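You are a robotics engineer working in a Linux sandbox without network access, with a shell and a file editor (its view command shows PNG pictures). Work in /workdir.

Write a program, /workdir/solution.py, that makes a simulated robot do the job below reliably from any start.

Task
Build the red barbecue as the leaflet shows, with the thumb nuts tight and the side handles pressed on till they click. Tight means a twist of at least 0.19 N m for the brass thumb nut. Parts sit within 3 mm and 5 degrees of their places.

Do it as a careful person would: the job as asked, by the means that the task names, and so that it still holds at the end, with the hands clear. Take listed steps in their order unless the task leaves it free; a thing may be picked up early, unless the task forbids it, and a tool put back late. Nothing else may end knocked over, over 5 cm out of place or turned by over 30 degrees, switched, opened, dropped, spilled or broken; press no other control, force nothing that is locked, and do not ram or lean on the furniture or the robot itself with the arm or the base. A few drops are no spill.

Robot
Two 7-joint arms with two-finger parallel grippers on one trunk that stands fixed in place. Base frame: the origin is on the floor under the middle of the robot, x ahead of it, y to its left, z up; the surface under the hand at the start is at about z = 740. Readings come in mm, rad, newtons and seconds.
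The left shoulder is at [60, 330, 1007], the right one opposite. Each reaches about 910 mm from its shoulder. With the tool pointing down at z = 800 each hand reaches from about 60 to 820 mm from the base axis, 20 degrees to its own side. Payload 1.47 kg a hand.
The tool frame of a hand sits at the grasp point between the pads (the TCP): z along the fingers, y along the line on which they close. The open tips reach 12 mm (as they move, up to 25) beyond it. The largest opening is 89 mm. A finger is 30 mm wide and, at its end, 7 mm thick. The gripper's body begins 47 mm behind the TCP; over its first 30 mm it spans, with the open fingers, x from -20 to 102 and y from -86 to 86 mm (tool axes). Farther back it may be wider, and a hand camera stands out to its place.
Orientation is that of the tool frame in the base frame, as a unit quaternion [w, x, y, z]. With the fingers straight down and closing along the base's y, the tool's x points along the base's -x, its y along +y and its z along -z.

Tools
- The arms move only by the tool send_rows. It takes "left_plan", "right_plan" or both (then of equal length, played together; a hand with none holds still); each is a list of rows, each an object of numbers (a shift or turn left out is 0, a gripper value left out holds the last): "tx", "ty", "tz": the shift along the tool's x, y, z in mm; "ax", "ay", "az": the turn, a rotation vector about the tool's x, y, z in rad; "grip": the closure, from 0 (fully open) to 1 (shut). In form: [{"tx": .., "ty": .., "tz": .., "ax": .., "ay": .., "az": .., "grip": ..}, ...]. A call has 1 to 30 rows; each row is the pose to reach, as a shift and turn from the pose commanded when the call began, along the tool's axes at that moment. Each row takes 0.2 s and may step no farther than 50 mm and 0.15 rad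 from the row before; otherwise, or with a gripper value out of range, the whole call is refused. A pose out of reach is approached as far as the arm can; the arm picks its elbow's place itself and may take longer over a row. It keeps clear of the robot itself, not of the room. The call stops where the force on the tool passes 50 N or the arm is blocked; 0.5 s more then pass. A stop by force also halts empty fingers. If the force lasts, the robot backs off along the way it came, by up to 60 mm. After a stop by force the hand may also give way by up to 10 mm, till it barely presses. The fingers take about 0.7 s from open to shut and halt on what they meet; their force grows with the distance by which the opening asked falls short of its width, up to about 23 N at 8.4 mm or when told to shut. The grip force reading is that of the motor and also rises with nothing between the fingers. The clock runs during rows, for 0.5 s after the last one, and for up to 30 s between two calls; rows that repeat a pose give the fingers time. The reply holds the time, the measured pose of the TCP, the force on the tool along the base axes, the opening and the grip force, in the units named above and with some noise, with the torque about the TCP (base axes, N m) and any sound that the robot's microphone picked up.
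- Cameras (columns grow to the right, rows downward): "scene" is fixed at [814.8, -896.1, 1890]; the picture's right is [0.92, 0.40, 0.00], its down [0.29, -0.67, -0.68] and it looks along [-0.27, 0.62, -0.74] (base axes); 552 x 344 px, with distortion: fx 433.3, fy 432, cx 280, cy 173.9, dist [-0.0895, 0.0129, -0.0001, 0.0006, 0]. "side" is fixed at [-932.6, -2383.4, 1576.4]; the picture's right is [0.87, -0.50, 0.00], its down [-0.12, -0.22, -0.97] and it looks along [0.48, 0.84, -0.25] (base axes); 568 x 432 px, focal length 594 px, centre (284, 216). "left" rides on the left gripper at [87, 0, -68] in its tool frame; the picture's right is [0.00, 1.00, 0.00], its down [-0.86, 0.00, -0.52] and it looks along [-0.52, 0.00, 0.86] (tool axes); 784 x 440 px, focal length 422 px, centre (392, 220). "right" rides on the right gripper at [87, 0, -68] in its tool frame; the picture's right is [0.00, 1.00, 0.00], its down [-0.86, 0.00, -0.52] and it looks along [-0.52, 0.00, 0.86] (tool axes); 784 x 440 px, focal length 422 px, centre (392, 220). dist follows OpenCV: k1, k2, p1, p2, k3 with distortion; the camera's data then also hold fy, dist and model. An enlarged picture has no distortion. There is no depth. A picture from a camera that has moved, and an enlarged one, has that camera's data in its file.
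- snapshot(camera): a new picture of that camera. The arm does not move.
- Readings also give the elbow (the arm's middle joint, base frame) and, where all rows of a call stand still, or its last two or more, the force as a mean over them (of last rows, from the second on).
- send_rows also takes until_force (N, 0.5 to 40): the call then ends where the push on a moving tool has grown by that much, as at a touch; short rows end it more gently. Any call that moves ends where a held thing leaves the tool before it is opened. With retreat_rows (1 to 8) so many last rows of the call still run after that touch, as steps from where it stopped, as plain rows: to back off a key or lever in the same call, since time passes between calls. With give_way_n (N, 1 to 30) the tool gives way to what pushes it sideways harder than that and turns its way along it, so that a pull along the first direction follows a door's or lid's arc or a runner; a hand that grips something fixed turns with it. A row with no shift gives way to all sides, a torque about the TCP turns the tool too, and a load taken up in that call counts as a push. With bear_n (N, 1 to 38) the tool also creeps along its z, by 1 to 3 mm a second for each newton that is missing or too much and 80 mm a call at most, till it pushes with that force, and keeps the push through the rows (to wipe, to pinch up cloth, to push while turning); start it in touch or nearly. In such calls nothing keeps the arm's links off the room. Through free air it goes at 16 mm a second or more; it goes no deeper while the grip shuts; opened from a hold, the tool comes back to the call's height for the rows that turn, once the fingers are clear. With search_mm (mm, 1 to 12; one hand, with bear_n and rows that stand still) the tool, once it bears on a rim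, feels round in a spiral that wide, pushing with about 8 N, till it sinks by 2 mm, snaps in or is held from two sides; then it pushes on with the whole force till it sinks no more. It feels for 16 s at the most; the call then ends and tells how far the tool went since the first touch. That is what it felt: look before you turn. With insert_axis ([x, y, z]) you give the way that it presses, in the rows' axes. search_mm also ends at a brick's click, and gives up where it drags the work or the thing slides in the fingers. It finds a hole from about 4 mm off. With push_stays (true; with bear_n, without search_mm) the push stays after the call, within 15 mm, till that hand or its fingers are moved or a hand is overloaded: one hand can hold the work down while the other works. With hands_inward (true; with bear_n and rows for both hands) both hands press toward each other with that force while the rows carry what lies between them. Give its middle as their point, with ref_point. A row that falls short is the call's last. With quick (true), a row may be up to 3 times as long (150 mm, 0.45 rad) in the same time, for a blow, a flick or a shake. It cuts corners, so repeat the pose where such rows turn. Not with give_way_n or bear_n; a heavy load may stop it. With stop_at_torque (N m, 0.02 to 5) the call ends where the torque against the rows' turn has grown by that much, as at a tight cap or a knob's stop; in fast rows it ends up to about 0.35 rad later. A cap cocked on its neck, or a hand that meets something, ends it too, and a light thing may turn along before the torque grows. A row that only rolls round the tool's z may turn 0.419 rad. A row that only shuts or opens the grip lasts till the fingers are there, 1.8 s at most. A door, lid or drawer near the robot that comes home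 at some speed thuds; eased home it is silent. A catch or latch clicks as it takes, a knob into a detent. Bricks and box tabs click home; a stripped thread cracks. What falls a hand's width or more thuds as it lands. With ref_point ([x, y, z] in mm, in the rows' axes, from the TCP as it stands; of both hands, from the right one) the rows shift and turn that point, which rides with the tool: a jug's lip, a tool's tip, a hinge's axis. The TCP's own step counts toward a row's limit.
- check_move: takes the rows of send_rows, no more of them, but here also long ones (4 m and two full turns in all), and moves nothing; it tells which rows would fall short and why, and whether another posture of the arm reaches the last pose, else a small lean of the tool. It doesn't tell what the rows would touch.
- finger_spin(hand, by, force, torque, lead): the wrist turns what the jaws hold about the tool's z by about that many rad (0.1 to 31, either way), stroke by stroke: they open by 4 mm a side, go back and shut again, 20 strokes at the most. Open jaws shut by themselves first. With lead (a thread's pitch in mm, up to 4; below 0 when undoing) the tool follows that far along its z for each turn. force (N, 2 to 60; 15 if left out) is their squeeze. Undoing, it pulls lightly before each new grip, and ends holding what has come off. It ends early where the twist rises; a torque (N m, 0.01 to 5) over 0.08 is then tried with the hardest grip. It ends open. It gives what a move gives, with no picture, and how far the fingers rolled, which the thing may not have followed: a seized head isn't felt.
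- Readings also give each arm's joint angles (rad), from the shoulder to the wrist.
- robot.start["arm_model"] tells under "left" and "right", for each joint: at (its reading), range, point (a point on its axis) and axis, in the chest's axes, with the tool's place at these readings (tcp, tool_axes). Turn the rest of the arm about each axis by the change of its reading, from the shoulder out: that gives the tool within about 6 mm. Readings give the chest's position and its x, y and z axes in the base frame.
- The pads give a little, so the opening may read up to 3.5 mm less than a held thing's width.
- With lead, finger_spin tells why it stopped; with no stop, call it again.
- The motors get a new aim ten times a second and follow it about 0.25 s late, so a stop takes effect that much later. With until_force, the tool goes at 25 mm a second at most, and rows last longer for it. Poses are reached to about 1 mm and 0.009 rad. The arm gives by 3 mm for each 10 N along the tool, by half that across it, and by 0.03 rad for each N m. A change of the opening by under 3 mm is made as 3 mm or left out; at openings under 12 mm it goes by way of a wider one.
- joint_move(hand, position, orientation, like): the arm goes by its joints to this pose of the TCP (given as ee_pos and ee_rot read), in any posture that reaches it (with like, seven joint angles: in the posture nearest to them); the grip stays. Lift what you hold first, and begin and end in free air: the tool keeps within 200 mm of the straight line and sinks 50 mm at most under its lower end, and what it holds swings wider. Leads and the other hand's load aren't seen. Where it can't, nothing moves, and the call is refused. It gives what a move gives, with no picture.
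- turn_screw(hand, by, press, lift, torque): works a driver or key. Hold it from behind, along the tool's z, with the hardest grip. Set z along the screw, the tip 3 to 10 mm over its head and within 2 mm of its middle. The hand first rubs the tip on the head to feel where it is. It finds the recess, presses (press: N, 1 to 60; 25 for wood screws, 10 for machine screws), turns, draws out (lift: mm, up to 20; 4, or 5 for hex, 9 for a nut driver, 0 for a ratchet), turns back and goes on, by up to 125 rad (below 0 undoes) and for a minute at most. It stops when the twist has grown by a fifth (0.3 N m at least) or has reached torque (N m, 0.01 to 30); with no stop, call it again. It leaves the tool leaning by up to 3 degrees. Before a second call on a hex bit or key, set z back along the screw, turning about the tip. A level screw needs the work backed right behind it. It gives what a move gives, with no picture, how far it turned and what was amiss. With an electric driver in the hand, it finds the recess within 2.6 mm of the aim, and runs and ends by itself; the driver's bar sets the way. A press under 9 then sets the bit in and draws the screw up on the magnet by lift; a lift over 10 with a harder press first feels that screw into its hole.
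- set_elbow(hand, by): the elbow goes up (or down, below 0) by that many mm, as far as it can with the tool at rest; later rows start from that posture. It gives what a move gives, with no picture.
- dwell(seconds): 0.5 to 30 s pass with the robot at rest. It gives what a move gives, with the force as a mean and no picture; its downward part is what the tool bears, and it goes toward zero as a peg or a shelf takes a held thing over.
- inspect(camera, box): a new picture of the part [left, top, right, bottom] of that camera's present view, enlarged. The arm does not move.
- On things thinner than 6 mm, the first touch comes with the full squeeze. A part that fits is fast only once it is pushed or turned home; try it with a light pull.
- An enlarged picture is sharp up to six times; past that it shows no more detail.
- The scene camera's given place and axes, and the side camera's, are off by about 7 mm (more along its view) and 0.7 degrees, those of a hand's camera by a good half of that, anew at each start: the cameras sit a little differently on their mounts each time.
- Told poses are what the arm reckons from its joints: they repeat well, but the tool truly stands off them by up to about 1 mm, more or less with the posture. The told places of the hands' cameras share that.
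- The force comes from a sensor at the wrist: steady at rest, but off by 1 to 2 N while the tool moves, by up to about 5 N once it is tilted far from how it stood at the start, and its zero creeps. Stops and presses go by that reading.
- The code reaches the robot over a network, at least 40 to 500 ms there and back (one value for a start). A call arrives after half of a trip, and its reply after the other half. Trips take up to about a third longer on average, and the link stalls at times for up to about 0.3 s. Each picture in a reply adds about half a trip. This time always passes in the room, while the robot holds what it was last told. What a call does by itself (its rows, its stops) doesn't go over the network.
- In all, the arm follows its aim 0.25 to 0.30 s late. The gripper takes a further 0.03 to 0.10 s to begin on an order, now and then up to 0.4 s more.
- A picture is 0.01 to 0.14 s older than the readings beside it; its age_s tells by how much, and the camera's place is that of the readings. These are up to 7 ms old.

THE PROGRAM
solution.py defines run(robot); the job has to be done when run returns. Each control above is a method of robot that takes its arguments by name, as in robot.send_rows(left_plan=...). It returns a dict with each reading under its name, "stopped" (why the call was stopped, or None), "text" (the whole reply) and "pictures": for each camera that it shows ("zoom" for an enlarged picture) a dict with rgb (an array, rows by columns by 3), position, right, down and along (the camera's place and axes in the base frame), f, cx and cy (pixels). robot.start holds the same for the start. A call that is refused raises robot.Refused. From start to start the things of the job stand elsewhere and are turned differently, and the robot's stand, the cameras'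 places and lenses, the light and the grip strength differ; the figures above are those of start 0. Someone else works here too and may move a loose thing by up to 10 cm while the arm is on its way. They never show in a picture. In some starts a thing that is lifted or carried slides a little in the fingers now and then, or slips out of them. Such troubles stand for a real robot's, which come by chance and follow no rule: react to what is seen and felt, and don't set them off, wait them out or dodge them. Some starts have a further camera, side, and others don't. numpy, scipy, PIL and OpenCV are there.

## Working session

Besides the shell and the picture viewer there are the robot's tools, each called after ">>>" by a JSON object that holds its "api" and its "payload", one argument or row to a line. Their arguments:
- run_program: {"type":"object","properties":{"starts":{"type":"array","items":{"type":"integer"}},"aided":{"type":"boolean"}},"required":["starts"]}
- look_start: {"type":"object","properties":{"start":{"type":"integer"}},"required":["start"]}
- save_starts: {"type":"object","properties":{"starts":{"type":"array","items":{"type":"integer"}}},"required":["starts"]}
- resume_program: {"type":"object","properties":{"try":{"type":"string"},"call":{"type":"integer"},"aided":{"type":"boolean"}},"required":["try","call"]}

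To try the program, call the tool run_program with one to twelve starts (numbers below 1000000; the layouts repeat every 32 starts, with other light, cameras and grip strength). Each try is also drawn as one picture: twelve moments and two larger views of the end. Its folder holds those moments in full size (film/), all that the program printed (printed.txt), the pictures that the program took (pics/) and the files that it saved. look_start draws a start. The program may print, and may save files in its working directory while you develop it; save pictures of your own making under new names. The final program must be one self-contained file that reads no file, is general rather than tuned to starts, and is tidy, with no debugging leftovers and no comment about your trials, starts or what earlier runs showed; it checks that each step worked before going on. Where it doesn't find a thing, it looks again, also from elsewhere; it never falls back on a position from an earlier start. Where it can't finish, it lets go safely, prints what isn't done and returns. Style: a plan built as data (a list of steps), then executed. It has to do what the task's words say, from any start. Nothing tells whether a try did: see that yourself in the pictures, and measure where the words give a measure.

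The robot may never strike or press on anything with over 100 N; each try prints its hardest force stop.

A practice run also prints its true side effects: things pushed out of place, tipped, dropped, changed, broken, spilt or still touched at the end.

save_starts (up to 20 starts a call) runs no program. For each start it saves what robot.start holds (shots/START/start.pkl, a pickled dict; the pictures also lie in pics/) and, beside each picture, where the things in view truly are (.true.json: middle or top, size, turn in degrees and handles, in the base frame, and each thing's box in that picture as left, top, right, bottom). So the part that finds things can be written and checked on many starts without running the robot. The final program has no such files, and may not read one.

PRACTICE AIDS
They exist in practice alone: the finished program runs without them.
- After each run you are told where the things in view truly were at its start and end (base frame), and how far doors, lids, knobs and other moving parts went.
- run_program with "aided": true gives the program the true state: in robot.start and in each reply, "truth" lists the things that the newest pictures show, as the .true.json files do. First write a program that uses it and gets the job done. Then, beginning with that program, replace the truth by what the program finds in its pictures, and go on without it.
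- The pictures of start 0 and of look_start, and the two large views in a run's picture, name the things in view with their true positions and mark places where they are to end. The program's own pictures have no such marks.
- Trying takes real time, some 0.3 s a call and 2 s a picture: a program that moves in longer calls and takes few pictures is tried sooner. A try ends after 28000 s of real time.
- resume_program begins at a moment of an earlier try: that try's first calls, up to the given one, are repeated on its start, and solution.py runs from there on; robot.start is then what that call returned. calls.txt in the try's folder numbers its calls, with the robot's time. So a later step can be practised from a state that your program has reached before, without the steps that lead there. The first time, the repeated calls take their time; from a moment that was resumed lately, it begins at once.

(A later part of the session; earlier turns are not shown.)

```bash
cd /workdir; cat src/70_planner*
```

```text
# ---------------------------------------------------------------------------------------------
# Choosing hands and holds
# ---------------------------------------------------------------------------------------------

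PLAY = 6.0          # how much wider than a part the fingers open, at the least
MOST_COST = 7.0
STAND_BACK = flat(0, 0, -190)


@functools.cache
def holds_of(kind):
    """The costs and the tool poses, in the part's frame, of the ways to hold it; the cheapest first."""
    tip, holds = fingertip(kind.width), []
    pad = np.array([(x, 0, tip - z) for x in range(-15, 16) for z in range(43)])
    for heading, (rank, along) in itertools.product((0, np.pi)[:1 + (kind.turns == 1)], enumerate(kind.holds)):
        cost = 0.15 * rank + 0.05 * heading
        for lean in np.arange(-15, 16) * 0.1:
            tool = pointing_down((0, 0, 0), heading, lean)
            points = carry(tool, pad)
            lift = kind.sides[0] - points[:, 2].min()
            touch = points[points[:, 2] + lift <= kind.sides[1]].mean(0)
            holds.append((cost + 1.2 * abs(lean), flat(along - touch[0], 0, lift) @ tool))
        for lean, share, side in itertools.product(np.arange(-31, 32) * 0.1, (0.25, 0.75), (0, -11, 11)):
            if not kind.turns or (abs(lean) < 1.2 and not rank):
                spot = (along, 0, np.interp(share, (0, 1), kind.sides))
                holds.append((cost + 1.5 + 0.4 * abs(lean) + 0.03 * abs(side),
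                              pointing_down(spot, heading, lean) @ flat(side, 0, 4 - tip)))
    if kind is BURNER:
        holds += [(cost + 1.0 + abs(roll), rolled(kind, roll) @ hold) for cost, hold in holds[::5] if cost < 0.8
                  for roll in (-0.6, -0.3, 0.3, 0.6)]
    return sorted(holds, key=lambda hold: hold[0])


def rolled(kind, angle):
    """The turn of a part about its length."""
    return pose(kind.model.middle, (angle, 0, 0)) @ pose(-kind.model.middle)


@functools.cache
def passing_holds_of(kind):
    """The same for a part that lies on its side or its back; they leave room for the other hand."""
    size, holds = kind.model.high - kind.model.low, []
    rolls = 12 if kind is BURNER else 4 if abs(size[2] - kind.width) < 2.5 else 2 if kind.turns else 1
    lengthwise = pose(kind.model.middle, (0, 0 if kind.turns else np.pi / 2, 0))
    for roll, skew, heading, lean, along, shallow in itertools.product(
            np.arange(rolls) * 2 * np.pi / rolls, (0, -0.13, 0.13)[:1 + 2 * (kind is TENT)], (0, np.pi), (0, 0.4, 0.8),
            (-45, -30, -15, 15, 30, 45), (0, 3, 13)[:2 + (kind is TENT)]):
        if abs(along) < size.max() / 2 - 10:
            depth = min(size[2], kind.width) / 2 - 2 - shallow - 15 * np.sin(lean)
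            tool = pointing_down((along, 0, -depth), heading, lean) @ flat(0, 0, -fingertip(kind.width))
            holds.append((abs(along) / 50 + 1.2 * lean + shallow / 10, lengthwise @ pose(turn=(roll + skew, 0, 0)) @ tool))
    return holds


@functools.cache
def presses_of(kind):
    """The costs and the tool poses, in the part's frame, that have the shut fingertips on the middle of its top."""
    top, presses = np.r_[kind.model.middle[:2], kind.model.high[2]], []
    for lean, heading in itertools.product((0, 0.25, -0.25, 0.5, -0.5, 0.75, 1.0), HEADINGS):
        tool = pointing_down((0, 0, 0), heading, lean)
        corners = carry(tool, gripper_model(0, False).corners)
        presses.append((0.6 * abs(lean), pose(top - corners[corners[:, 2] < corners[:, 2].min() + 0.5].mean(0)) @ tool))
    return presses


@functools.cache
def spins(count):
    return np.array([flat(0, 0, 0, 2 * np.pi * index / count) for index in range(count)])


def alike(kind, place):
    """The poses in which a part looks the same as at this one."""
    return place @ spins(kind.turns or 24)


def nearest_alike(part, place):
    """The pose nearest to the part's own in which it looks the same as at this one."""
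    turn = yaw_of(inverse(place) @ part.pose)
    return place @ flat(0, 0, 0, turn - wrap(turn, 2 * np.pi / part.kind.turns) if part.kind.turns else turn)


@dataclass
class Way:
    """How a hand moves a part from one pose to another."""
    cost: float
    part: Part = None
    hand: str = None
    hold: np.ndarray = None
    start: np.ndarray = None
    end: np.ndarray = None
    dragged: bool = False
    first: object = None    # the other hand's way, if that passes the part on


class Planner(Surveyor):
    """Works out which hand takes which part, and how."""

    def __init__(self, robot):
        super().__init__(robot)
        self.misses = []        # the hands and tool poses with which the work on a part failed

    def way_up(self, tool, empty):
        """The shift for each mm that the tool rises from this pose.

        It backs out from under the firebox, and empty fingers keep to their own plane.
        """
        tips = carry(tool, (0, 0, 20))
        way = -tool[:3, 2] if tips[2] < TABLE_Z + 35 and self.over_firebox(tips, 20) else UP
        way = way - empty * (way @ tool[:3, 1]) * tool[:3, 1]
        return way / max(way[2], 0.4)

    def gap(self, part, tool, opening):
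        """The room round the gripper on its way to this pose, up to 8 mm; shut, it comes from behind."""
        gripper, obstacles = Thing(gripper_model(round(opening), True), tool), self.obstacles(part)
        gap, way = 8.0, self.way_up(tool, True) if opening else -tool[:3, 2]
        for height in (0, 14, 40):
            gap = clearance(gripper.at(pose(height * way) @ tool), obstacles, gap) if gap > 0 else gap
        return gap

    def effort(self, hand, part, tool, opening, limit):
        """The cost of working on the part with the tool at this pose; inf if that can't be done within the limit."""
        joints, strain = best_posture(hand, tool)
        misses = [np.dot(apart(tool, miss), (1, 50)) for who, miss in self.misses if who == hand]
        extra = max(-SIDE[hand] * tool[1, 3], 0) / 500 + sum(1.2 * (off < 12) + 0.4 * (off < 100) for off in misses)
        if strain + extra >= limit:
            return np.inf
        above, strain_above = best_posture(hand, raised(tool, 90), joints, 0.1)
        limb_gap = self.limb_room(hand, joints, 15)
        if above is None or limb_gap < 3 or self.elbow_room(hand, raised(tool, 90), above, [ASIDE[OTHER[hand]]]) < ELBOW_ROOM:
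            return np.inf
        gap = self.gap(part, tool, opening)
        return max(strain, strain_above) + 0.02 * (8 - gap) ** 2 + 0.2 * (15 - limb_gap) + extra if gap > 0.5 else np.inf

    def stance(self, hand, part, place, hold):
        """The least cost of holding the part at this place, and its pose for that."""
        kind = part.kind
        on_stud = kind is NUT and place[2, 3] > TABLE_Z + BURNER_SEAT and tilt_of(place) < 0.01
        places = alike(kind, place)[::12 if on_stud else 1]
        tools = places @ hold
        lowest = (tools[:, 2, :3] @ gripper_model(round(kind.width), True).corners.T).min(1) + tools[:, 2, 3]
        handy = ((tools[:, 2, 2] < 0.1) & (np.abs(tools[:, 2, 1]) < 0.6) & (lowest > TABLE_Z + 0.8)
                 & (np.linalg.norm(tools[:, :3, 3] - WRIST_TO_TCP[2] * tools[:, :3, 2] - SHOULDER[hand], axis=1) < 730))
        best = (np.inf, None)
        for turned in sorted(places[handy], key=lambda turned: best_posture(hand, turned @ hold)[1]):
            cost = self.effort(hand, part, turned @ hold, kind.width + PLAY, best[0])
            best = (cost, turned) if cost < best[0] else best
        return best

    def best_way(self, parts, goal, memo, turners=(), limit=MOST_COST):
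        """The cheapest way to move one of the parts, rather an early one, to the goal.

        If hands are named that are to turn it there, one of these takes it, with little lean.
        """
        def stance(part, place):
            key = (hand, id(part), id(hold), place.tobytes())
            if key not in memo:
                memo[key] = self.stance(hand, part, place, hold)
            return memo[key]

        best = Way(limit)
        for (cost, hold), hand in itertools.product(holds_of(parts[0].kind)[:7 if turners else None], turners or HANDS):
            for rank, part in enumerate(parts):
                spent = cost + 0.4 * rank
                if spent < best.cost:
                    taking, start = stance(part, part.pose)
                    if spent + taking < best.cost:
                        setting, end = stance(part, goal)
                        if spent + taking + setting < best.cost:
                            best = Way(spent + taking + setting, part, hand, hold, start, end)
        return best

    def free_spots(self, part, tilt=0.0):
        """Poses on the table with room round them, those handy for both hands first."""
        spots = carry(self.table.pose, area((0, 0), TABLE.high[:2] - 60, 0, 25))
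        spots = spots[~self.over_firebox(spots, 20)]
        far = np.max([np.linalg.norm(spots - SHOULDER[hand], axis=1) for hand in HANDS], axis=0)
        yaws = np.arange(4 if tilt else 1 + (part.kind.turns > 0)) * np.pi / 2
        taken, obstacles, room = [], self.obstacles(part), 45 if tilt else 22
        for spot in spots[np.argsort(far)]:
            if all(np.linalg.norm(spot - other) > 60 for other in taken):
                places = [on_table(part, flat(*spot, yaw) @ pose(turn=(0, tilt, 0)) @ pose(-part.model.middle)) for yaw in yaws]
                places = [place for place in places if all(
                    clearance(part.at(raised(place, height)), obstacles, room) >= room for height in (0, 40, 80))]
                taken += [spot] * bool(places)
                yield from places

    def halting_way(self, parts, goal, turners, halts, memo, limit):
        """The way to a halt from which the part can be taken on to the goal."""
        best = Way(limit)
        for part in parts:
            for halt in itertools.chain(halts, itertools.islice(self.free_spots(part), 8)):
                first = self.best_way([part], halt, memo, limit=best.cost - 1.2)
                if first.part:
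                    start, part.pose = part.pose, halt
                    first.cost += 1.2 + self.best_way([part], goal, memo, turners, best.cost - 1.2 - first.cost).cost
                    part.pose = start
                    best = first if first.cost < best.cost - 0.01 else best
        return best

    def slides_of(self, part):
        """The lengths and the ends of the straight ways over the table that are free for a part, the shortest first."""
        obstacles, slides = self.obstacles(part), []
        for heading in np.arange(24) * np.pi / 12 + yaw_of(self.table.pose):
            for length in np.arange(15, 260, 15):
                moved = part.at(pose((length * np.cos(heading), length * np.sin(heading), 0)) @ part.pose)
                if not over_table(self.table, moved.middle(), 35) or clearance(moved, obstacles, 4) < 4:
                    break
                slides.append((length, moved.pose))
        return sorted(slides, key=lambda slide: slide[0])

    def dragging_way(self, part):
        """The way to drag a part, with the fingertips on its top, to where it is easy to take."""
        def ease(place, limit):
            return min([limit] + [cost + self.stance(hand, part, place, hold)[0] for cost, hold in plain for hand in HANDS])

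        plain = [(cost, hold) for cost, hold in holds_of(part.kind) if cost < 1][::9]
        best = Way(ease(part.pose, MOST_COST) - 1.0)
        for length, end in self.slides_of(part):
            spent = length / 120 + (ease(end, best.cost) if length / 120 < best.cost else 0)
            for (cost, press), hand in itertools.product(presses_of(part.kind), HANDS):
                worst, limit = 0, (best.cost - spent) * 3 - cost
                for share in np.linspace(0, 1, length // 40 + 2):
                    if worst < limit:
                        worst = max(worst, self.effort(hand, part, between(part.pose, end, share) @ press, 0, limit))
                if worst < limit:
                    best = Way(spent + (cost + worst) / 3, part, hand, press, part.pose, end, True)
        return best

    def righting_way(self, part, limit):
        """The way to turn a round part so far that it falls from its head on its side, or from its side on its foot."""
        best, memo, start = Way(limit), {}, part.pose
        for halt in itertools.islice(self.free_spots(part, 1.83 if tilt_of(start) > 2.2 else 0.26), 32):
            way = self.best_way([part], halt, memo, limit=min(best.cost, MOST_COST))
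            if way.part and tilt_of(start) > 2.2:
                part.pose = on_table(part, halt @ pose(turn=(0, np.pi / 2 - 1.83, 0)))
                way.cost += self.righting_way(part, best.cost - way.cost).cost
                part.pose = start
            best = way if way.part and way.cost < best.cost - 0.01 else best
            if best.part and best.cost < (8 if tilt_of(start) > 2.2 else 4):
                break
        return best

    def meeting(self, part, holds):
        """The cost and the part's pose of the easiest meeting of the two hands with these holds."""
        grippers = [Thing(gripper_model(round(part.kind.width + 2 * PLAY), True), hold) for hold in holds.values()]
        best = (np.inf, None)
        if all(clearance(one.at(one.pose @ flat(0, 0, -back)), [other], 5) >= 5
               for one, other in (grippers, grippers[::-1]) for back in (0, 20, 40)):
            for turn, y in itertools.product(Rotation.random(200, random_state=0).as_rotvec(), (0, -130, 130)):
                place, cost, limbs = pose((450, y, TABLE_Z + 270), turn) @ pose(-part.model.middle), 0, []
                for hand, back in itertools.product(HANDS, (np.eye(4), STAND_BACK)):
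                    tool = place @ holds[hand] @ back
                    joints, strain = best_posture(hand, tool) if cost < best[0] and tool[2, 2] < 0.3 else (None, np.inf)
                    cost += strain / 2 if joints is not None and self.room(hand, tool, joints, 45) >= 45 else np.inf
                    limbs += [limb_points(hand, joints)] if cost < best[0] else []
                if cost < best[0] and cdist(np.vstack(limbs[:2]), np.vstack(limbs[2:])).min() > 2 * LIMB_RADIUS + ELBOW_ROOM:
                    best = (cost, place)
        return best

    def passing_way(self, part, goal):
        """The way to the goal, or else to the table, for a part that one hand has to pass to the other."""
        def options(hand, holds, place):
            found = ((cost, hold, *self.stance(hand, part, place, hold)) for cost, hold in holds)
            return [(cost + more, hold, at) for cost, hold, more, at in found if at is not None]

        plain = [(cost, hold) for cost, hold in holds_of(part.kind) if cost < 1.5][::3]
        picks = {hand: options(hand, passing_holds_of(part.kind), part.pose) for hand in HANDS}
        for end in itertools.chain([goal], itertools.islice(self.free_spots(part), 2 * (part.kind is not POST))):
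            ways = [Way(cost + more, part, OTHER[giver], spin @ hold, None, at @ inverse(spin), first=Way(cost, part, giver, pick, start))
                    for giver in HANDS if picks[giver] for more, hold, at in options(OTHER[giver], plain, end)
                    for cost, pick, start in picks[giver] for spin in spins(part.kind.turns or 4)]
            for way in sorted(ways, key=lambda way: way.cost)[:400]:
                cost, way.first.end = self.meeting(part, {way.hand: way.hold, way.first.hand: way.first.hold})
                if cost < 3:
                    return way
        return Way(np.inf)

    def next_way(self, parts, goal, turners, halts):
        """The way to the goal, or else one that makes that easier."""
        memo = {}
        best = self.best_way(parts, goal, memo, turners)
        if best.cost > 2.0 and parts[0].kind is not POST:
            way = self.halting_way(parts, goal, turners, halts, memo, best.cost)
            best = way if way.part else best
        for part in parts:
            lying = part.pose[2, 3] < TABLE_Z + 3 and tilt_of(part.pose) < 0.1
            if lying and best.cost > 3.5 and not best.dragged:
                way = self.dragging_way(part)
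                best = way if way.part else best
            if not best.part and tilt_of(part.pose) > 0.2:
                best = self.righting_way(part, 2 * MOST_COST) if part.kind in (NUT, CUP) else self.passing_way(part, goal)
        if not best.part:
            raise Trouble(f"no hand can take a {parts[0].kind.name} to its place")
        return best
```

```bash
cd /workdir; cat src/80_fitter*
```

```text
# ---------------------------------------------------------------------------------------------
# Taking and setting parts
# ---------------------------------------------------------------------------------------------

TOLERANCE = 2.8


def misfit(part, seat, standoff=0.0):
    """How far the part is from its seat, or from the stretch of this length above it; a turn counts too."""
    seat = nearest_alike(part, seat)
    ends = np.array([part.model.low, part.model.high]) * (part.kind.turns > 0, 0, 0)
    shifts = carry(part.pose, ends) - carry(seat, ends)
    shifts[:, 2] = (shifts[:, 2] - shifts[:, 2].clip(0, standoff)) * min(1, 12 / part.kind.lead)
    return max(np.linalg.norm(shifts, axis=1).max(), 35 * apart(part.pose, seat)[1])


def hover_height(part, place):
    """How high over its seat a part is clear of the firebox."""
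    return max(TABLE_Z + FIREBOX.high[2] + 20 - place[2, 3], part.kind.lead + 20)


class Handler(Planner):
    """Moves parts."""

    def __init__(self, robot):
        super().__init__(robot)
        self.part = None        # the part that is being worked on
        self.source = None      # where a part was last taken from
        self.lookout = None     # the watching hand's pose, what it has to see, and its view before the part came

    def load(self, hand):
        """The part in the hand, with its pose brought up to date."""
        part, in_hand = self.held[hand]
        part.pose = self.tool(hand) @ in_hand
        return part

    def tool_for(self, hand, place, height=0.0):
        """The tool pose that has the part in the hand so high over this place."""
        return raised(place, height) @ inverse(self.held[hand][1])

    def go(self, hand, *waypoints, **options):
        stop = self.move(hand, *waypoints, **options)
        if stop:
            raise Trouble(f"the {hand} hand was stopped: {stop}")

    def over(self, part, tool, height):
        """The tool pose, drawn back until the fingertips are so high over the part."""
        tips = carry(tool, gripper_model(round(part.kind.width), False).corners)
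        return pose(self.way_up(tool, True) * (part.probes()[:, 2].max() - tips[:, 2].min() + height)) @ tool

    def measure(self, part, views, doubt, frame):
        """Finds where exactly a part is."""
        seen = locate(part, views, self.things(part), *doubt, frame)
        if not seen.convinces():
            raise Trouble(f"the {part.kind.name} isn't where it should be")
        part.pose = seen.pose

    def hover(self, hand, part, hold, opening):
        """Goes to above a hold on a resting part and measures the part; the hold counts as a miss for now."""
        self.misses.append((hand, part.pose @ hold))
        self.grip(hand, opening)
        self.travel(hand, self.over(part, part.pose @ hold, 30 + 0.5 * max(part.radius() - 60, 0)))
        self.measure(part, [self.snap(hand)], LYING, pose(part.middle()))
        self.misses[-1] = (hand, part.pose @ hold)

    def take(self, way):
        hand, part, kind = way.hand, way.part, way.part.kind
        part.pose = way.start
        self.hover(hand, part, way.hold, kind.width + PLAY + 4)
        tool, self.source = part.pose @ way.hold, part.pose
        if self.gap(part, tool, kind.width + PLAY + 4) < 1:
            self.grip(hand, kind.width + PLAY)
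        self.go(hand, self.over(part, tool, 10))
        if self.move(hand, tool, step=4.0, until_force=6):
            if apart(self.tool(hand), tool)[0] > 3:
                raise Trouble(f"the fingers met something on their way round the {kind.name}")
            self.go(hand, raised(self.aim[hand], 1.5))
        self.grip(hand, 0)
        if not self.grips(hand, kind):
            raise Trouble(f"the fingers didn't close on the {kind.name}")
        self.held[hand] = (part, inverse(self.aim[hand]) @ part.pose)
        if not self.lift(hand):
            raise Trouble(f"the {kind.name} doesn't come up")
        self.misses.pop()

    def lift(self, hand):
        """Lifts the part in the hand, or lets go of it if it is held back; tells whether it came up."""
        kind, way = self.load(hand).kind, self.way_up(self.aim[hand], False)
        height = max(kind.lead + 5, 20 + 15 * np.linalg.norm(way[:2]))
        stop = self.move(hand, pose(height * way) @ self.aim[hand], step=5.0, until_force=18 if kind is GRATE else 10)
        if stop and stop != "out of reach" and self.grips(hand, kind):
            self.let_go(hand)
        return hand in self.held and self.grips(hand, kind)

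    def hand_over(self, way):
        """Has one hand pick a part up as it lies, and the other take it from there."""
        giver, hand, part = way.first.hand, way.hand, way.part
        self.take(way.first)
        self.travel(giver, self.tool_for(giver, way.first.end))
        self.grip(hand, part.kind.width + 2 * PLAY)
        tool = self.load(giver).pose @ way.hold
        if not any(all(self.follow(hand, goal) for goal in (*detour, tool @ STAND_BACK)) for detour in ((), (HOME[hand],))):
            raise Trouble(f"the {hand} arm has no clear way to the other")
        self.go(hand, tool @ flat(0, 0, -45))
        seen = locate(part, [self.snap(hand)], [], *PASSED, part.pose @ pose(part.model.middle))
        if not (seen.convinces() and self.grips(giver, part.kind)):
            self.go(hand, tool @ STAND_BACK)
            raise Trouble(f"the {part.kind.name} isn't held out as it should be")
        self.held[giver], tool = (part, inverse(self.tool(giver)) @ seen.pose), seen.pose @ way.hold
        if not self.move(hand, tool @ flat(0, 0, -30), tool, step=4.0, until_force=6):
            self.grip(hand, 0)
        passed = self.grips(hand, part.kind)
        if passed:
            self.held[hand] = (part, inverse(self.aim[hand]) @ seen.pose)
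            self.let_go(giver)
        self.go(giver if passed else hand, self.aim[giver if passed else hand] @ STAND_BACK, step=20.0)
        if not passed:
            raise Trouble(f"the fingers didn't close on the {part.kind.name}")

    def grips(self, hand, kind):
        return -4.5 < self.opening(hand) - kind.width < 2

    def let_go(self, hand):
        part = self.load(hand)
        self.grip(hand, part.kind.width + PLAY)
        del self.held[hand]

    def rise_from(self, hand, part):
        stop = self.move(hand, self.over(part, self.aim[hand], 30), step=10.0)
        if stop and stop != "out of reach":
            raise Trouble(f"the {hand} hand was stopped: {stop}")

    def touch_top(self, hand, part, press):
        """Sets the shut fingertips on a part's top."""
        self.hover(hand, part, press @ flat(0, 0, -40), 0)
        tool = part.pose @ press
        self.misses[-1] = (hand, tool)
        self.go(hand, tool @ flat(0, 0, -40), tool @ flat(0, 0, -8), step=5.0, until_force=8)
        if not self.move(hand, tool @ flat(0, 0, 12), step=1.2, until_force=4):
            raise Trouble(f"the fingertips didn't meet the {part.kind.name}")

    def leave_top(self, hand):
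        clear = raised(self.aim[hand], 14)
        self.go(hand, clear, clear @ flat(0, 0, -30), step=10.0)

    def drag(self, way):
        """Slides a part over the table."""
        self.touch_top(way.hand, way.part, way.hold)
        pressing, slide = raised(self.aim[way.hand], -3.5), way.end @ inverse(way.start)
        self.go(way.hand, pressing, slide @ pressing, step=6.0)
        self.leave_top(way.hand)
        way.part.pose = slide @ way.part.pose

    def put_down(self, hand, place):
        """Sets the part in the hand on the table."""
        part = self.held[hand][0]
        self.travel(hand, self.tool_for(hand, place, 30))
        if not self.move(hand, self.tool_for(hand, place, -40), step=2.5, until_force=4):
            raise Trouble(f"the {part.kind.name} didn't come to rest on the table")
        self.let_go(hand)
        self.rise_from(hand, part)
        part.pose, part.rough = on_table(part, part.pose), tilt_of(part.pose) > 0.1

    def post_lookout(self, way):
        """Takes the other hand to where its camera will tell most about the part at the end of the way."""
        hand, other, tool = way.hand, OTHER[way.hand], way.end @ way.hold
        part, blockers = way.part.at(way.end), self.things(way.part)
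        gripper = Thing(gripper_model(round(way.part.kind.width), True), tool)
        frame, hover = pose(part.middle()), hover_height(way.part, way.end)
        lever = np.array([1, 1, 1, part.radius(), part.radius(), part.radius() * (way.part.kind.turns > 0) + 1e-3])

        def knowledge(sight):
            points, tangents = visible_edges(part, sight, blockers, 60)
            motion = sight.motion(points, tangents, frame)[2] / sight.scale(points) / lever if len(points) else np.zeros((1, 6))
            return motion.T @ motion

        fingers = Thing(gripper_model(round(way.part.kind.width), False), tool)
        known = knowledge(Sight(tool @ CAMERA_IN_TOOL, [fingers])) + 0.1 * np.eye(6)

        def fault(sight):
            seen = knowledge(Sight(sight.camera, [sight.grippers[0], gripper]))
            doubt = np.sqrt(np.diag(np.linalg.inv(known + seen))[:6 if way.part.kind.turns else 5].sum())
            return 3 * doubt + np.linalg.norm(sight.camera[:3, 3] - frame[:3, 3]) / 500

        self.lookout = None
        for aside in (0, 120 * SIDE[other]):
            stance, _ = self.viewpoint(other, part.middle() + (0, aside, hover / 3), (300 + part.radius() / 2, 480), fault,
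                                       other_poses=[tool, raised(tool, hover), raised(tool, hover + 50)])
            if stance is not None:
                self.travel(other, stance)
                zone = surroundings(np.vstack([part.probes(), part.probes() + UP * hover]), 40)
                self.lookout = (stance, zone, self.snap(other, zone))
                return

    def watch(self, hand):
        """Pictures of the work at the firebox, from this hand and from the lookout."""
        views = [self.snap(hand)]
        if self.lookout and self.follow(OTHER[hand], self.lookout[0]):
            views.append(self.snap(OTHER[hand], self.lookout[1]))
        if not self.register(views, True):
            raise Trouble("the firebox isn't where it was")
        for view in views[1:]:
            view.before = self.lookout[2]
        return views

    def measure_load(self, hand, doubt):
        part = self.load(hand)
        if not self.grips(hand, part.kind):
            raise Trouble(f"the {part.kind.name} isn't in the fingers any more")
        self.measure(part, self.watch(hand), doubt, self.tool(hand) @ flat(0, 0, 15))
        self.held[hand] = (part, inverse(self.tool(hand)) @ part.pose)

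    def height_over(self, hand, place):
        return (self.load(hand).middle() - self.load(hand).at(place).middle())[2]

    def push(self, hand, force, rows, **options):
        """Bears straight down with this force."""
        self.send(hand, [self.aim[hand]] * rows, bear_n=force, insert_axis=(-self.aim[hand][2, :3]).tolist(), **options)

    def seat(self, hand, seat, standoff):
        """Lines the part in the hand up by sight, and lowers it to no more than the standoff over a seat in the firebox."""
        part, place = self.load(hand), self.firebox.pose @ seat
        self.misses.append((hand, self.tool_for(hand, place)))
        self.travel(hand, self.tool_for(hand, place, hover_height(part, place)))
        self.measure_load(hand, IN_HAND)
        for attempt in range(4):
            place = nearest_alike(part, self.firebox.pose @ seat)
            if self.gap(part, self.tool_for(hand, place), part.kind.width) < -1.5:
                break
            entry = part.kind.lead + 4
            self.go(hand, self.tool_for(hand, place, max(self.height_over(hand, place), entry)), step=10.0)
            if not self.move(hand, self.tool_for(hand, place, entry), step=5.0, until_force=8):
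                self.move(hand, self.tool_for(hand, place, -8), step=1.2, until_force=7)
            if attempt and standoff + 1.5 < self.height_over(hand, place) < entry:
                self.push(hand, 9.0, 2, search_mm=3)
            self.measure_load(hand, SETTLED)
            if misfit(part, self.firebox.pose @ seat, standoff) < TOLERANCE:
                self.misses.pop()
                return
            self.go(hand, raised(self.aim[hand], max(entry - self.height_over(hand, place), 5)), step=4.0, until_force=18)
        raise Trouble(f"the {part.kind.name} doesn't go into its seat")


# ---------------------------------------------------------------------------------------------
# Fastening parts
# ---------------------------------------------------------------------------------------------

NUT_TORQUE = 0.2
NUT_OPENING = 29.0
STROKE = 0.3                # to either side; with the following, that keeps the fingers clear of brackets and burner
STROKE_TIPS = (-6, 0, 67)   # where the middle of the fingertips is, from the point on the table under the stud
BRISK, SLOW = 5, 12         # the rows that a stroke takes


def stroke(axis, heading, lean, rows):
    """The tool poses of a stroke that turns a nut about this axis on the table."""
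    tips = STROKE_TIPS + 15 * np.sin(lean) * UP
    tool = pointing_down(tips, heading, lean * np.cos(heading)) @ flat(0, 0, -fingertip(NUT.width))
    return [axis @ flat(0, 0, 0, angle) @ tool for angle in np.linspace(STROKE, -STROKE, rows + 1)]


def least_lean(hand, axis):
    """How far the hand has to lean to reach a nut on this axis."""
    for lean in np.arange(7) * 0.05:
        if all(best_posture(hand, tool)[1] < 0.8 for tool in stroke(axis, 0.0, lean, 2)):
            return lean
    return np.inf


class Fastener(Handler):
    """Turns the nuts and presses the handles."""

    def stud_under(self, place):
        return flat(*place[:2, 3], TABLE_Z, yaw_of(self.firebox.pose))

    def turners(self, place):
        """The hands that can best turn a nut at this place."""
        leans = {hand: [least_lean(hand, raised(self.stud_under(place), rise)) for rise in (0, 60)] for hand in HANDS}
        return tuple(hand for hand in HANDS if leans[hand] <= min(leans.values()))

    def start_thread(self, hand):
        """Turns the nut in the hand into its thread, until it holds against a light pull."""
        axis = self.stud_under(self.load(hand).pose)
        pressing = raised(self.aim[hand], -1.2)

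        def turned(angle):
            return axis @ flat(0, 0, 0, angle) @ inverse(axis) @ pressing

        for angle in (0.2, 0.3, 0.3):
            self.go(hand, turned(angle), turned(-angle), step=2.0, turn=0.1)
            if self.move(hand, raised(turned(-angle), 6), step=0.6, until_force=3):
                return
            self.go(hand, raised(turned(angle), 6))
        raise Trouble("the thumb nut doesn't take the thread")

    def stroke_poses(self, hand, axis, rows):
        return stroke(axis, 0.0 if self.aim[hand][:3, 0] @ axis[:3, 0] > 0 else np.pi, least_lean(hand, axis), rows)

    def strokes(self, hand, axis, rows, count, **options):
        """Turns the nut on this axis with so many strokes; tells whether its twist stopped them."""
        forth = self.stroke_poses(hand, axis, rows)
        if not np.allclose(self.aim[hand], forth[0]):
            self.go(hand, forth[0], step=4.0)
        stop = self.send(hand, (forth + forth[::-1]) * count, np.repeat([0, NUT_OPENING] * count, len(forth)), **options)
        if stop:
            self.grip(hand, NUT_OPENING)
        if stop and "torque" not in stop:
            raise Trouble(f"turning the nut was stopped: {stop}")
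        return bool(stop)

    def screw(self, hand, part):
        """Runs the nut between the open fingers down its stud and tightens it."""
        axis = self.stud_under(part.pose)
        for _ in range(60):
            if (self.strokes(hand, axis, BRISK, 2, stop_at_torque=NUT_TORQUE)
                    and self.strokes(hand, axis, SLOW, 1, stop_at_torque=NUT_TORQUE)):
                self.strokes(hand, axis, BRISK, 2)
                self.go(hand, self.stroke_poses(hand, axis, 2)[1])
                part.fastened = True
                return
        raise Trouble("the nut doesn't come tight")

    def reach_round(self, part):
        """Puts the open fingers of a hand round a nut on its stud; tells which hand."""
        axis, hand = self.stud_under(part.pose), self.turners(part.pose)[0]
        tool = stroke(axis, 0.0, least_lean(hand, axis), 2)[1]
        self.travel(hand, self.over(part, tool, 30))
        self.grip(hand, NUT_OPENING)
        self.go(hand, tool, step=4.0, until_force=6)
        return hand

    def click(self, hand, part, forces):
        """Pushes the part down with these forces in turn until it clicks."""
        for force in forces:
            if not part.fastened:
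                self.push(hand, force, 6)
                part.fastened = "snap" in self.heard or "click" in self.heard

    def press(self, part):
        """Presses a part home that rests on its pegs."""
        _, hand, press = min(((cost + self.effort(hand, part, part.pose @ press, 0, MOST_COST), hand, press)
                              for cost, press in presses_of(part.kind) for hand in HANDS), key=lambda choice: choice[0])
        self.touch_top(hand, part, press)
        self.click(hand, part, (20.0, 34.0))
        part.fastened = True
        self.leave_top(hand)
        return hand
```

```bash
cd /workdir; cat src/85_plan*; cat dev/x_run.py; cat tmp/cfg.py; cat tmp/resume.txt; cat tmp/pre.txt; cat dev/offb.py
```

```text
# ---------------------------------------------------------------------------------------------
# The plan
# ---------------------------------------------------------------------------------------------

@dataclass(eq=False)
class Step:
    """A part, its seat in the firebox's frame, and how it is fastened there."""
    name: str
    kind: Kind
    seat: np.ndarray
    fastening: str = None


def row(kind, names, x, ys, z, yaw=0.0, fastening=None):
    return [Step(f"{name} {kind.name}".strip(), kind, flat(x, y, z, yaw), fastening) for name, y in zip(names, ys)]


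THREE = ("left", "middle", "right")
PLAN = [
    *row(BURNER, THREE, STUD_X, BAYS, BURNER_SEAT),
    *row(NUT, THREE, STUD_X, BAYS, BURNER_SEAT + TAB, fastening="screw"),
    *row(CHANNEL, HANDS, 12, (59, -59), 58.8, np.pi / 2),
    *row(TENT, THREE, 0, BAYS, 81),
    *row(GRATE, THREE[::-1], 0, BAYS[::-1], 104.8),
    *row(HANDLE, HANDS, 0, (209, -209), 79, fastening="click"),
    *row(CUP, [""], -102, [-212], 47),
    *row(POST, HANDS, 112, (192, -192), 75),
    *row(RACK, [""], 112, [0], 183, np.pi / 2),
]
MOST_TRIES = 12
STANDOFF = {None: 0.0, "screw": 8.0, "click": 11.0}     # how high over its seat a part rests before it is fastened


class Builder(Fastener):
    """Carries out the plan."""

    def choose_way(self, step, parts):
        """The next way for one of these parts; one that has fallen into the firebox comes first."""
        for self.part in parts:
            if self.part.rough and not self.confirm(self.part):
                raise Trouble(f"the {step.kind.name} isn't where it was")
        goal = self.firebox.pose @ step.seat
        halts = [self.firebox.pose @ later.seat for later in self.open_steps()[1:]
                 if later.kind is step.kind and not later.fastening]
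        fallen = [part for part in parts if self.in_firebox(part)]
        way = self.next_way(fallen or sorted(parts, key=lambda part: -part.middle()[1] * step.seat[1, 3]), goal,
                            self.turners(goal) if step.fastening == "screw" else (), halts)
        self.part = way.part
        return way

    def mount(self, step, way):
        """Moves a part to a seat and fastens it, or else to where that is easier."""
        hand, part, seat = way.hand, way.part, inverse(self.firebox.pose) @ way.end
        if way.dragged:
            self.drag(way)
            return
        if way.first:
            self.hand_over(way)
        if seat[2, 3] > 30:
            self.post_lookout(way)
        if not way.first:
            self.take(way)
        if seat[2, 3] <= 30:
            self.put_down(hand, way.end)
            return
        self.heard, part.fastened = "", False
        self.seat(hand, seat, STANDOFF[step.fastening])
        if step.fastening == "screw":
            self.start_thread(hand)
        if step.fastening == "click":
            self.click(hand, part, (16.0, 26.0))
        self.let_go(hand)
        if step.fastening == "screw":
            self.screw(hand, part)
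        self.rise_from(hand, part)
        if part.fastened or not step.fastening:
            self.check_seated(hand, part, seat)

    def fasten(self, step, part):
        """Fastens a part that is loose in its seat."""
        if step.fastening == "click":
            hand = self.press(part)
        else:
            hand = self.reach_round(part)
            self.screw(hand, part)
            self.rise_from(hand, part)
        self.check_seated(hand, part, step.seat)

    def check_seated(self, hand, part, seat):
        """Looks whether the part sits in the seat: from where the hands are and, in doubt, from all sides."""
        for closely in (False, True):
            part.pose = nearest_alike(part, self.firebox.pose @ seat)
            with contextlib.suppress(Trouble):
                views = self.look_round(part, 3) if closely else self.watch(hand)
                self.measure(part, views, SEATED, part.pose @ pose(part.model.middle))
                if misfit(part, self.firebox.pose @ seat) < TOLERANCE:
                    return
        raise Trouble(f"the {part.kind.name} doesn't sit in its seat")

    def advance(self, step):
        """Does the next thing that the step needs; it is done once a part has been seen fast in its seat."""
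        parts = [part for part in self.parts if part.kind is step.kind and not part.step]
        seated = [part for part in parts if misfit(part, self.firebox.pose @ step.seat, STANDOFF[step.fastening]) < TOLERANCE]
        self.lookout = None
        self.part = (seated or parts or [Part(step.kind.model, self.firebox.pose, step.kind)])[0]
        if not parts:
            raise Trouble(f"no {step.kind.name} is to be seen")
        if not seated:
            self.mount(step, self.choose_way(step, parts))
        elif step.fastening and not self.part.fastened:
            self.fasten(step, self.part)
        else:
            self.part.step, self.misses = step, []

    def open_steps(self):
        return [step for step in PLAN if not any(part.step is step for part in self.parts)]

    def free_hands(self):
        """Puts down what the hands hold, and lifts them clear."""
        for hand, (part, in_hand) in list(self.held.items()):
            if self.grips(hand, part.kind) and self.lift(hand):
                spots = itertools.islice(self.free_spots(part), 20 * (part.kind is not POST))
                places = (self.stance(hand, part, spot, inverse(in_hand))[1] for spot in spots)
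                self.put_down(hand, next((place for place in places if place is not None), self.source))
            elif hand in self.held:
                self.load(hand)
                del self.held[hand]
        for hand in HANDS:
            if self.room(hand, self.aim[hand], self.joints(hand), ROOM) < ROOM or self.aim[hand][2, 3] < TABLE_Z + 150:
                self.grip(hand, self.opening(hand) + PLAY)
                self.move(hand, pose(60 * self.way_up(self.aim[hand], True)) @ self.aim[hand], step=5.0, until_force=18)

    def recover(self):
        self.free_hands()
        self.look_again(self.part)

    def persist(self, action, *arguments):
        """Does something and, after any trouble, gets ready to go on."""
        try:
            action(*arguments)
        except Trouble as trouble:
            print(f"Trying again, because {trouble}.")
            for _ in range(2):
                with contextlib.suppress(Trouble):
                    return self.recover()
            self.recover()

    def build(self):
        try:
            self.survey()
        except Trouble as trouble:
            print(f"Looking round again, because {trouble}.")
            self.survey()
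        tries = collections.Counter()
        while self.open_steps():
            step = self.open_steps()[0]
            tries[step] += 1
            if tries[step] > MOST_TRIES:
                raise Trouble(f"the {step.name} wasn't fitted in {MOST_TRIES} tries")
            self.persist(self.advance, step)

    def withdraw(self):
        with contextlib.suppress(Trouble):
            self.free_hands()
        with contextlib.suppress(Trouble):
            self.go_home()


def run(robot):
    builder = Builder(robot)
    try:
        builder.build()
    except Trouble as trouble:
        print(f"Stopping, because {trouble}.")
    builder.withdraw()
    undone = [step.name for step in builder.open_steps()]
    print(f"Not done: {', '.join(undone)}." if undone else "The barbecue is built.")

_CFG = {}; exec(open('/workdir/tmp/cfg.py').read(), _CFG)
_survey, _advance, _recover, _withdraw, _run = Builder.survey, Builder.advance, Builder.recover, Builder.withdraw, run
def survey(b):
    S = resumed(b)
    if S is None: _survey(b)
    _QUIET[0] = False
    for k in _CFG['skip'](start_number()): _SKIP.add(PLAN[k])
    exec(open('/workdir/tmp/pre.txt').read(), {**globals(), 'b': b})
    if S and S.get('note', '').startswith('TROUBLE'): b.recover()
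_SKIP = set(); _open = Builder.open_steps
def advance(b, step):
    if not any(p.kind is step.kind and not p.step and _misfit(p, b.firebox.pose @ step.seat) < TOLERANCE and (p.fastened or not step.fastening) for p in b.parts): checkpoint(b, f'STEP {PLAN.index(step)} {step.name}')
    try: _advance(b, step)
    except Trouble as e: checkpoint(b, f'TROUBLE {e}'); raise
def recover(b):
    try: _recover(b)
    except Trouble as e: say('TROUBLE IN RECOVERY', e); raise
def withdraw(b):
    if b.table: checkpoint(b, 'END')
    _withdraw(b); save_state(b)
Builder.survey, Builder.advance, Builder.recover, Builder.withdraw = survey, advance, recover, withdraw
Builder.open_steps = lambda b: [s for s in _open(b) if s not in _SKIP]
def print(*a): say('PRINT', *a)
def run(robot):
    try: _run(robot)
    except Exception: say(traceback.format_exc())
    import resource; say('memory', resource.getrusage(0).ru_maxrss // 1024)
skip = lambda s: []
029_start65 349
"""offline Builder at a checkpoint of a run"""
exec(open('/workdir/dev/lib.py').read())
KBN = {k.name: k for k in KINDS}
class FakeRobot:
    class Refused(Exception): pass
    def __init__(self, start): self.start = start
def builder_at(run, key, upto=None):
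    d = glob.glob(f'/workdir/runs/{run}*')[0]; CK = pickle.load(open(d + '/ck.pkl', 'rb')); S = CK[key]; st = {}
    for n, c, k, r in pickle.load(open(d + '/state.pkl', 'rb'))['trace']:
        if n <= (upto or key): st.update(r)
    b = Builder(FakeRobot(st))
    b.mounts = S['mounts']; b.firebox = Thing(FIREBOX, S['firebox']); b.table = Thing(TABLE, S['table']); b.leaflet = Thing(LEAFLET, S['leaflet']); b.board = S['board'] is not None and Thing(BOARD, S['board']) or None
    b.parts = [Part(KBN[n].model, T, KBN[n], None if m is None else PLAN[m], m is not None) for n, T, m in S['parts']]
    if upto is None: b.aim = S['aim']
    for p, f in zip(b.parts, S.get('fastened', [])): p.fastened = f
    for p in b.parts: p.rough = p.kind is NUT and not p.step and not b.in_firebox(p)
    b.source = S.get('source')
    if S.get('part'):
        i, n, T = S['part']; b.part = b.parts[i] if i is not None else Part(KBN[n].model, T, KBN[n])
    b.held = {h: (b.parts[i], T) for h, (i, T) in S.get('held', {}).items()}
    return b
def nm(b, t): return getattr(getattr(t, 'kind', None), 'name', None) or {id(FIREBOX): 'firebox', id(KNOBS): 'knobs', id(LEAFLET): 'leaflet', id(BOARD): 'board', id(WALL_AND_SHELF): 'wall', id(PEDESTAL): 'pedestal'}[id(t.model)]
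def why(b, hand, tool, joints=None):
    joints, strain = (joints, 0) if joints is not None else best_posture(hand, tool)
    if joints is None: return 'no posture'
    g = b.gripper(hand, tool); limb = limb_points(hand, joints)
    return 'strain %.2f' % strain, [(nm(b, t), round(clearance(g, [t], 30))) for t in b.obstacles() if clearance(g, [t], 30) < 30], 'limb', [(nm(b, t), round(t.distance(limb, 100) - 62)) for t in b.obstacles() if t.distance(limb, 100) < 92 and t not in b.pedestals], 'off', round(b.elbow_room(hand, tool, joints))
```

```bash
cd /workdir; cat build.sh; cat tmp/sum.sh tmp/seg.sh tmp/log.sh; ls runs | tail -12; tmp/sum.sh 038 200 30
```

```text
#!/bin/bash
# build.sh            -> clean solution.py
# build.sh dev/x.py   -> solution.py with hooks and an experiment's own run()
cd /workdir
cat src/*.py > solution.py
if [ -n "$1" ]; then cat dev/hooks.py "$@" >> solution.py; fi
python3 -m py_compile solution.py
#!/bin/bash
# sum.sh RUN : troubles and ends of a batch
cd /workdir; for d in runs/$1*; do echo "## $d $(grep -h 'END\|memory' $d/dev.txt | sed 's/=== //' | tr '\n' ' ')"
awk '/=== STEP/{step=$4} /TROUBLE|PRINT (Stop|Not)|Traceback|Error|PASS|review lost \[\(|missing \[\(/{print step": "$0}' $d/dev.txt | sed 's/stopped in row/row/; s/; the commanded pose.*//; s/np.float64//g; s/array//g; s/  */ /g; s/=== TROUBLE/T/; s/ t [0-9]* cpu.*//; s/arm was stopped on its way//' | cut -c1-${2:-150} | head -${3:-25}; done
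#!/bin/bash
# seg.sh RUN from to [all] : part of a dev log
cd /workdir; awk -F'[][]' -v a=$2 -v b=$3 '$2>=a && $2<=b' runs/$1*/dev.txt | grep -v "misfit [0-9][0-9][0-9]" | { [ -n "$4" ] && cat || grep -v "travel\|loc firebox"; } | sed 's/np.float64//g; s/array//g; s/  */ /g; s/\[ /[/g' | cut -c1-230
#!/bin/bash
# log.sh RUN [width] : the short form of a dev log
cd /workdir; for d in runs/$1*; do echo "## $d"
grep -v "travel\|loc firebox" $d/dev.txt | sed 's/stopped: stopped in row/row/; s/the force on the tool changed by as much as was asked/touch/; s/np.float64//g; s/array//g; s/  */ /g; s/\[ /[/g' | cut -c1-${2:-230}; cat $d/printed.txt; done
037_start255
037_start256
038_start257
038_start258
038_start259
038_start260
038_start261
038_start263
038_start264
038_start265
038_start266
038_start267
## runs/038_start257 [783] END t 2043 cpu 190 real 2358 [785] memory 295 
4: [215] T the thumb nut isn't where it should be
10: [462] T no hand can take a heat tent to its place
18: [700] T the right hand was stopped: out of reach
## runs/038_start258 [990] END t 2412 cpu 236 real 2713 [992] memory 299 
1: [82] T the fingers didn't close on the burner
1: [117] T the left : row 4 (left hand): the held thing left the tool
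1: [150] T the burner doesn't come up
4: [333] T the left : row 4 (left hand): the held thing left the tool
12: [657] T the left : row 5 (left hand): the held thing left the tool
14: [735] T the left : row 2 (left hand): the held thing left the tool
15: [780] WAY PASS left->right cost 2.17 from [819. 661. 764.] meet [ 445. 10. 1011.] to [506. -66. 819.]
16: [834] T the right : row 4 (right hand): the held thing left the tool
16: [865] T the right : row 3 (right hand): the held thing left the tool
## runs/038_start259 [773] END t 1876 cpu 155 real 2154 [775] memory 291 
8: [425] T the right : row 4 (right hand): the held thing left the tool
12: [549] T the grate doesn't come up
## runs/038_start260 [933] END t 2149 cpu 220 real 2386 [935] memory 298 
7: [399] T the right : stopped (right hand): the arm was blocked (hand on the other arm)
10: [503] T the heat tent isn't where it should be
10: [536] T the heat tent isn't where it should be
10: [569] T the heat tent isn't where it should be
10: [602] T the heat tent isn't where it should be
10: [635] T the heat tent isn't where it should be
## runs/038_start261 [726] END t 1746 cpu 140 real 2063 [729] memory 313 
: [47] missing [('grate', 1)]
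## runs/038_start263 [848] END t 2021 cpu 177 real 2303 [850] memory 302 
10: [472] T the heat tent isn't where it should be
10: [510] T the fingers met something on their way round the heat tent
10: [548] T the heat tent isn't where it should be
16: [726] T the grease cup doesn't come up
## runs/038_start264 [705] END t 1811 cpu 123 real 2026 [707] memory 293 
10: [442] T the fingers didn't close on the heat tent
## runs/038_start265 [695] END t 1912 cpu 137 real 2089 [697] memory 287 
## runs/038_start266 [797] END t 1893 cpu 160 real 2210 [799] memory 323 
1: [90] T the fingers didn't close on the burner
8: [448] T the left : stopped (left hand): the held thing left the tool
11: [550] T the left : row 5 (left hand): the held thing left the tool
## runs/038_start267 [785] END t 1896 cpu 186 real 2219 [787] memory 299 
0: [58] T the fingers met something on their way round the burner
10: [505] T the heat tent isn't where it should be
```

```bash
cd /workdir; cat dev/x_log.py 2>/dev/null | head -120; ls dev; cat dev/sim.py
```

```text
__pycache__
ba.py
fbmodel.py
hooks.py
lib.py
mock.py
offb.py
offl.py
ortho0.py
shape.py
sheet.py
sim.py
tri.py
x_drag.py
x_drop.py
x_jm.py
x_measure.py
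x_nut1.py
x_nut2.py
x_nut3.py
x_nut4.py
x_nut5.py
x_nut6.py
x_run.py
x_survey.py
xlib.py
ylib.py
"""kinematic dry run of the plan from a checkpoint, with perfect perception: sim.py RUN[:KEY] ..."""
exec(open('/workdir/dev/offb.py').read())
LOG = []
def locate(thing, views, blockers, spread, bounds, frame):
    counts = [len(visible_edges(thing, v, blockers)[0]) for v in views]
    full = len(visible_edges(thing, Sight(looking_at(thing.middle(), 600, 0) @ CAMERA_IN_TOOL), [])[0])
    if sum(counts) < 0.25 * full and thing.model is not FIREBOX: LOG.append(f'POOR SIGHT {counts}/{full}')
    return Fit(thing.pose, 1.0, 1.0) if sum(counts) > 5 else Fit(thing.pose)
def fit(thing, *a): return Fit(thing.pose, 1.0, 1.0, None, 999)
class Sim(Builder):
    clock = 0; way = None
    def register(self, views, anew): return True
    def mount(self, step, way): self.way = way; super().mount(step, way)
    def put(self, hand, tool, joints):
        x, y, z, w = Rotation.from_matrix(tool[:3, :3]).as_quat(); self.aim[hand] = tool
        self.state.update({f'{hand}_ee_pos': tool[:3, 3], f'{hand}_ee_rot': [w, x, y, z], f'{hand}_joint angles': joints})
    def call(self, control, **k):
        for hand in HANDS:
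            if hand + '_plan' in k: self.grip(hand, 88.7 * (1 - k[hand + '_plan'][-1]['grip']))
    def grip(self, hand, opening):
        w = self.way
        for v in (w, w and w.first):
            if opening == 0 and v and not v.dragged and v.hand == hand and apart(v.part.pose @ v.hold, self.aim[hand])[0] < 5: opening = v.part.kind.width
        self.state[f'{hand}_gripper_width'] = opening
    def touches(self, hand, tool):
        if tool[2, 3] >= self.aim[hand][2, 3] - 1e-6: return hand in self.held and self.way.part.kind is NUT and self.threaded
        if hand in self.held:
            part, T = self.held[hand]; at = part.at(tool @ T)
            return at.probes()[:, 2].min() < TABLE_Z or (np.linalg.norm((at.pose - self.way.end)[:2, 3]) < 3 and at.pose[2, 3] < self.way.end[2, 3])
        return self.opening(hand) < 1 and clearance(self.gripper(hand, tool), [self.way.part], 1) < -0.3
    threaded = False
    def start_thread(self, hand): self.threaded = True; r = super().start_thread(hand); self.threaded = False; return r
    def send(self, hand, poses, openings=(), **options):
        self.clock += 0.2 * len(poses) + 0.8
        for p in poses:
            j = best_posture(hand, p, self.joints(hand), 1.0)[0]
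            if j is None: LOG.append(f'unreach {hand} {p[:3, 3].round()}'); j = self.joints(hand)
            if 'until_force' in options and self.touches(hand, p): return 'touch'
            self.put(hand, p, j)
        if len(openings): self.state[f'{hand}_gripper_width'] = openings[-1]
        if 'bear_n' in options: self.heard += 'snap'
        return 'torque' if 'stop_at_torque' in options else None
    def swing(self, hand, tool, joints): self.put(hand, tool, joints); self.clock += 3.5
    def snap(self, hand, zoom_on=None): return self.sight(hand, self.tool(hand))
    def confirm(self, part):
        self.look_round(part, 2); part.rough = False
        if tilt_of(part.pose) < 0.01:
            z = TABLE_Z
            while clearance(part.at(flat(*part.pose[:2, 3], z)), self.things(part), 1) < -2: z += 7
            part.pose = flat(*part.pose[:2, 3], z)
        return True
    def put_down(self, hand, place):
        part = self.held[hand][0]; super().put_down(hand, place); t = tilt_of(part.pose)
        if t > 0.02:
            axis = unit(np.cross(UP, part.pose[:3, 2])); goal = 0 if t < 0.8 else np.pi / 2
            part.pose[:3, :3] = pose(turn=axis * (goal - t))[:3, :3] @ part.pose[:3, :3]; part.pose = on_table(part, part.pose)
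    def choose_way(self, step, parts):
        t0 = time.time(); w = super().choose_way(step, parts); direct = apart(nearest_alike(w.part.at(w.end) if 0 else Part(w.part.model, w.end, w.part.kind), self.firebox.pose @ step.seat), w.end)[0] < 1
        if w.first: LOG.append(f'*PASS {w.first.hand[0]}>{w.hand[0]} {w.cost:.1f} meet {w.first.end[:3, 3].round()} to {w.end[:3, 3].round()} ({time.time() - t0:.0f}s)')
        else: LOG.append(f"{'' if direct and w.cost < 3 else '*'}{w.hand[0]}{w.cost:.1f}/{np.arcsin((w.start @ w.hold)[2, 0]):.1f}" + (f' drag {(w.end - w.start)[:2, 3].round()}' if w.dragged else '' if direct else f' via {w.end[:3, 3].round()}') + (f' ({time.time() - t0:.0f}s)' if time.time() - t0 > 15 else ''))
        return w
    def post_lookout(self, way):
        super().post_lookout(way)
        if not self.lookout: LOG.append('NO LOOKOUT')
    def follow(self, hand, goal, *a):
        r = super().follow(hand, goal, *a)
        if not r and self.lookout and goal is self.lookout[0]: LOG.append('LOOKOUT BLOCKED')
        return r
def simulate(name, steps=range(20), edit=None):
    run, *key = name.split(':'); d = glob.glob(f'/workdir/runs/{run}*')[0]
    key = int(key[0]) if key else min(pickle.load(open(d + '/ck.pkl', 'rb')))
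    b = builder_at(run, key); b.__class__ = Sim; t0 = time.time(); out = []
    if edit: edit(b)
    for k in steps:
        LOG.clear()
        for leg in range(8):
            if PLAN[k] not in b.open_steps(): break
            try: b.advance(PLAN[k])
            except Trouble as e:
                LOG.append(f'TROUBLE {e}')
                try: b.free_hands()
                except Trouble as e: LOG.append(f'IN RECOVERY {e}'); b.held.clear()
                if sum('TROUBLE' in l for l in LOG) > 1: break
        if PLAN[k] in b.open_steps():
            LOG.append('NOT DONE'); loose = [p for p in b.parts if p.kind is PLAN[k].kind and not p.step]
            if loose: p = loose[0]; LOG.append(str(carry(inverse(b.firebox.pose), p.middle()).round())); p.pose = b.firebox.pose @ PLAN[k].seat; p.step = PLAN[k]; p.fastened = True
        if len(LOG) > 1 + (PLAN[k].kind is NUT) or any(l[0] == '*' for l in LOG): out.append(f'{k}: ' + ' '.join(dict.fromkeys(LOG)))
    try: b.go_home()
    except Trouble as e: out.append(f'HOME {e}')
    print(run, '%.0fs' % (time.time() - t0), 'clock %.0f' % b.clock, '\n    '.join([''] + out), flush=True); return b
if __name__ == '__main__':
    for name in sys.argv[1:]: simulate(name)
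```

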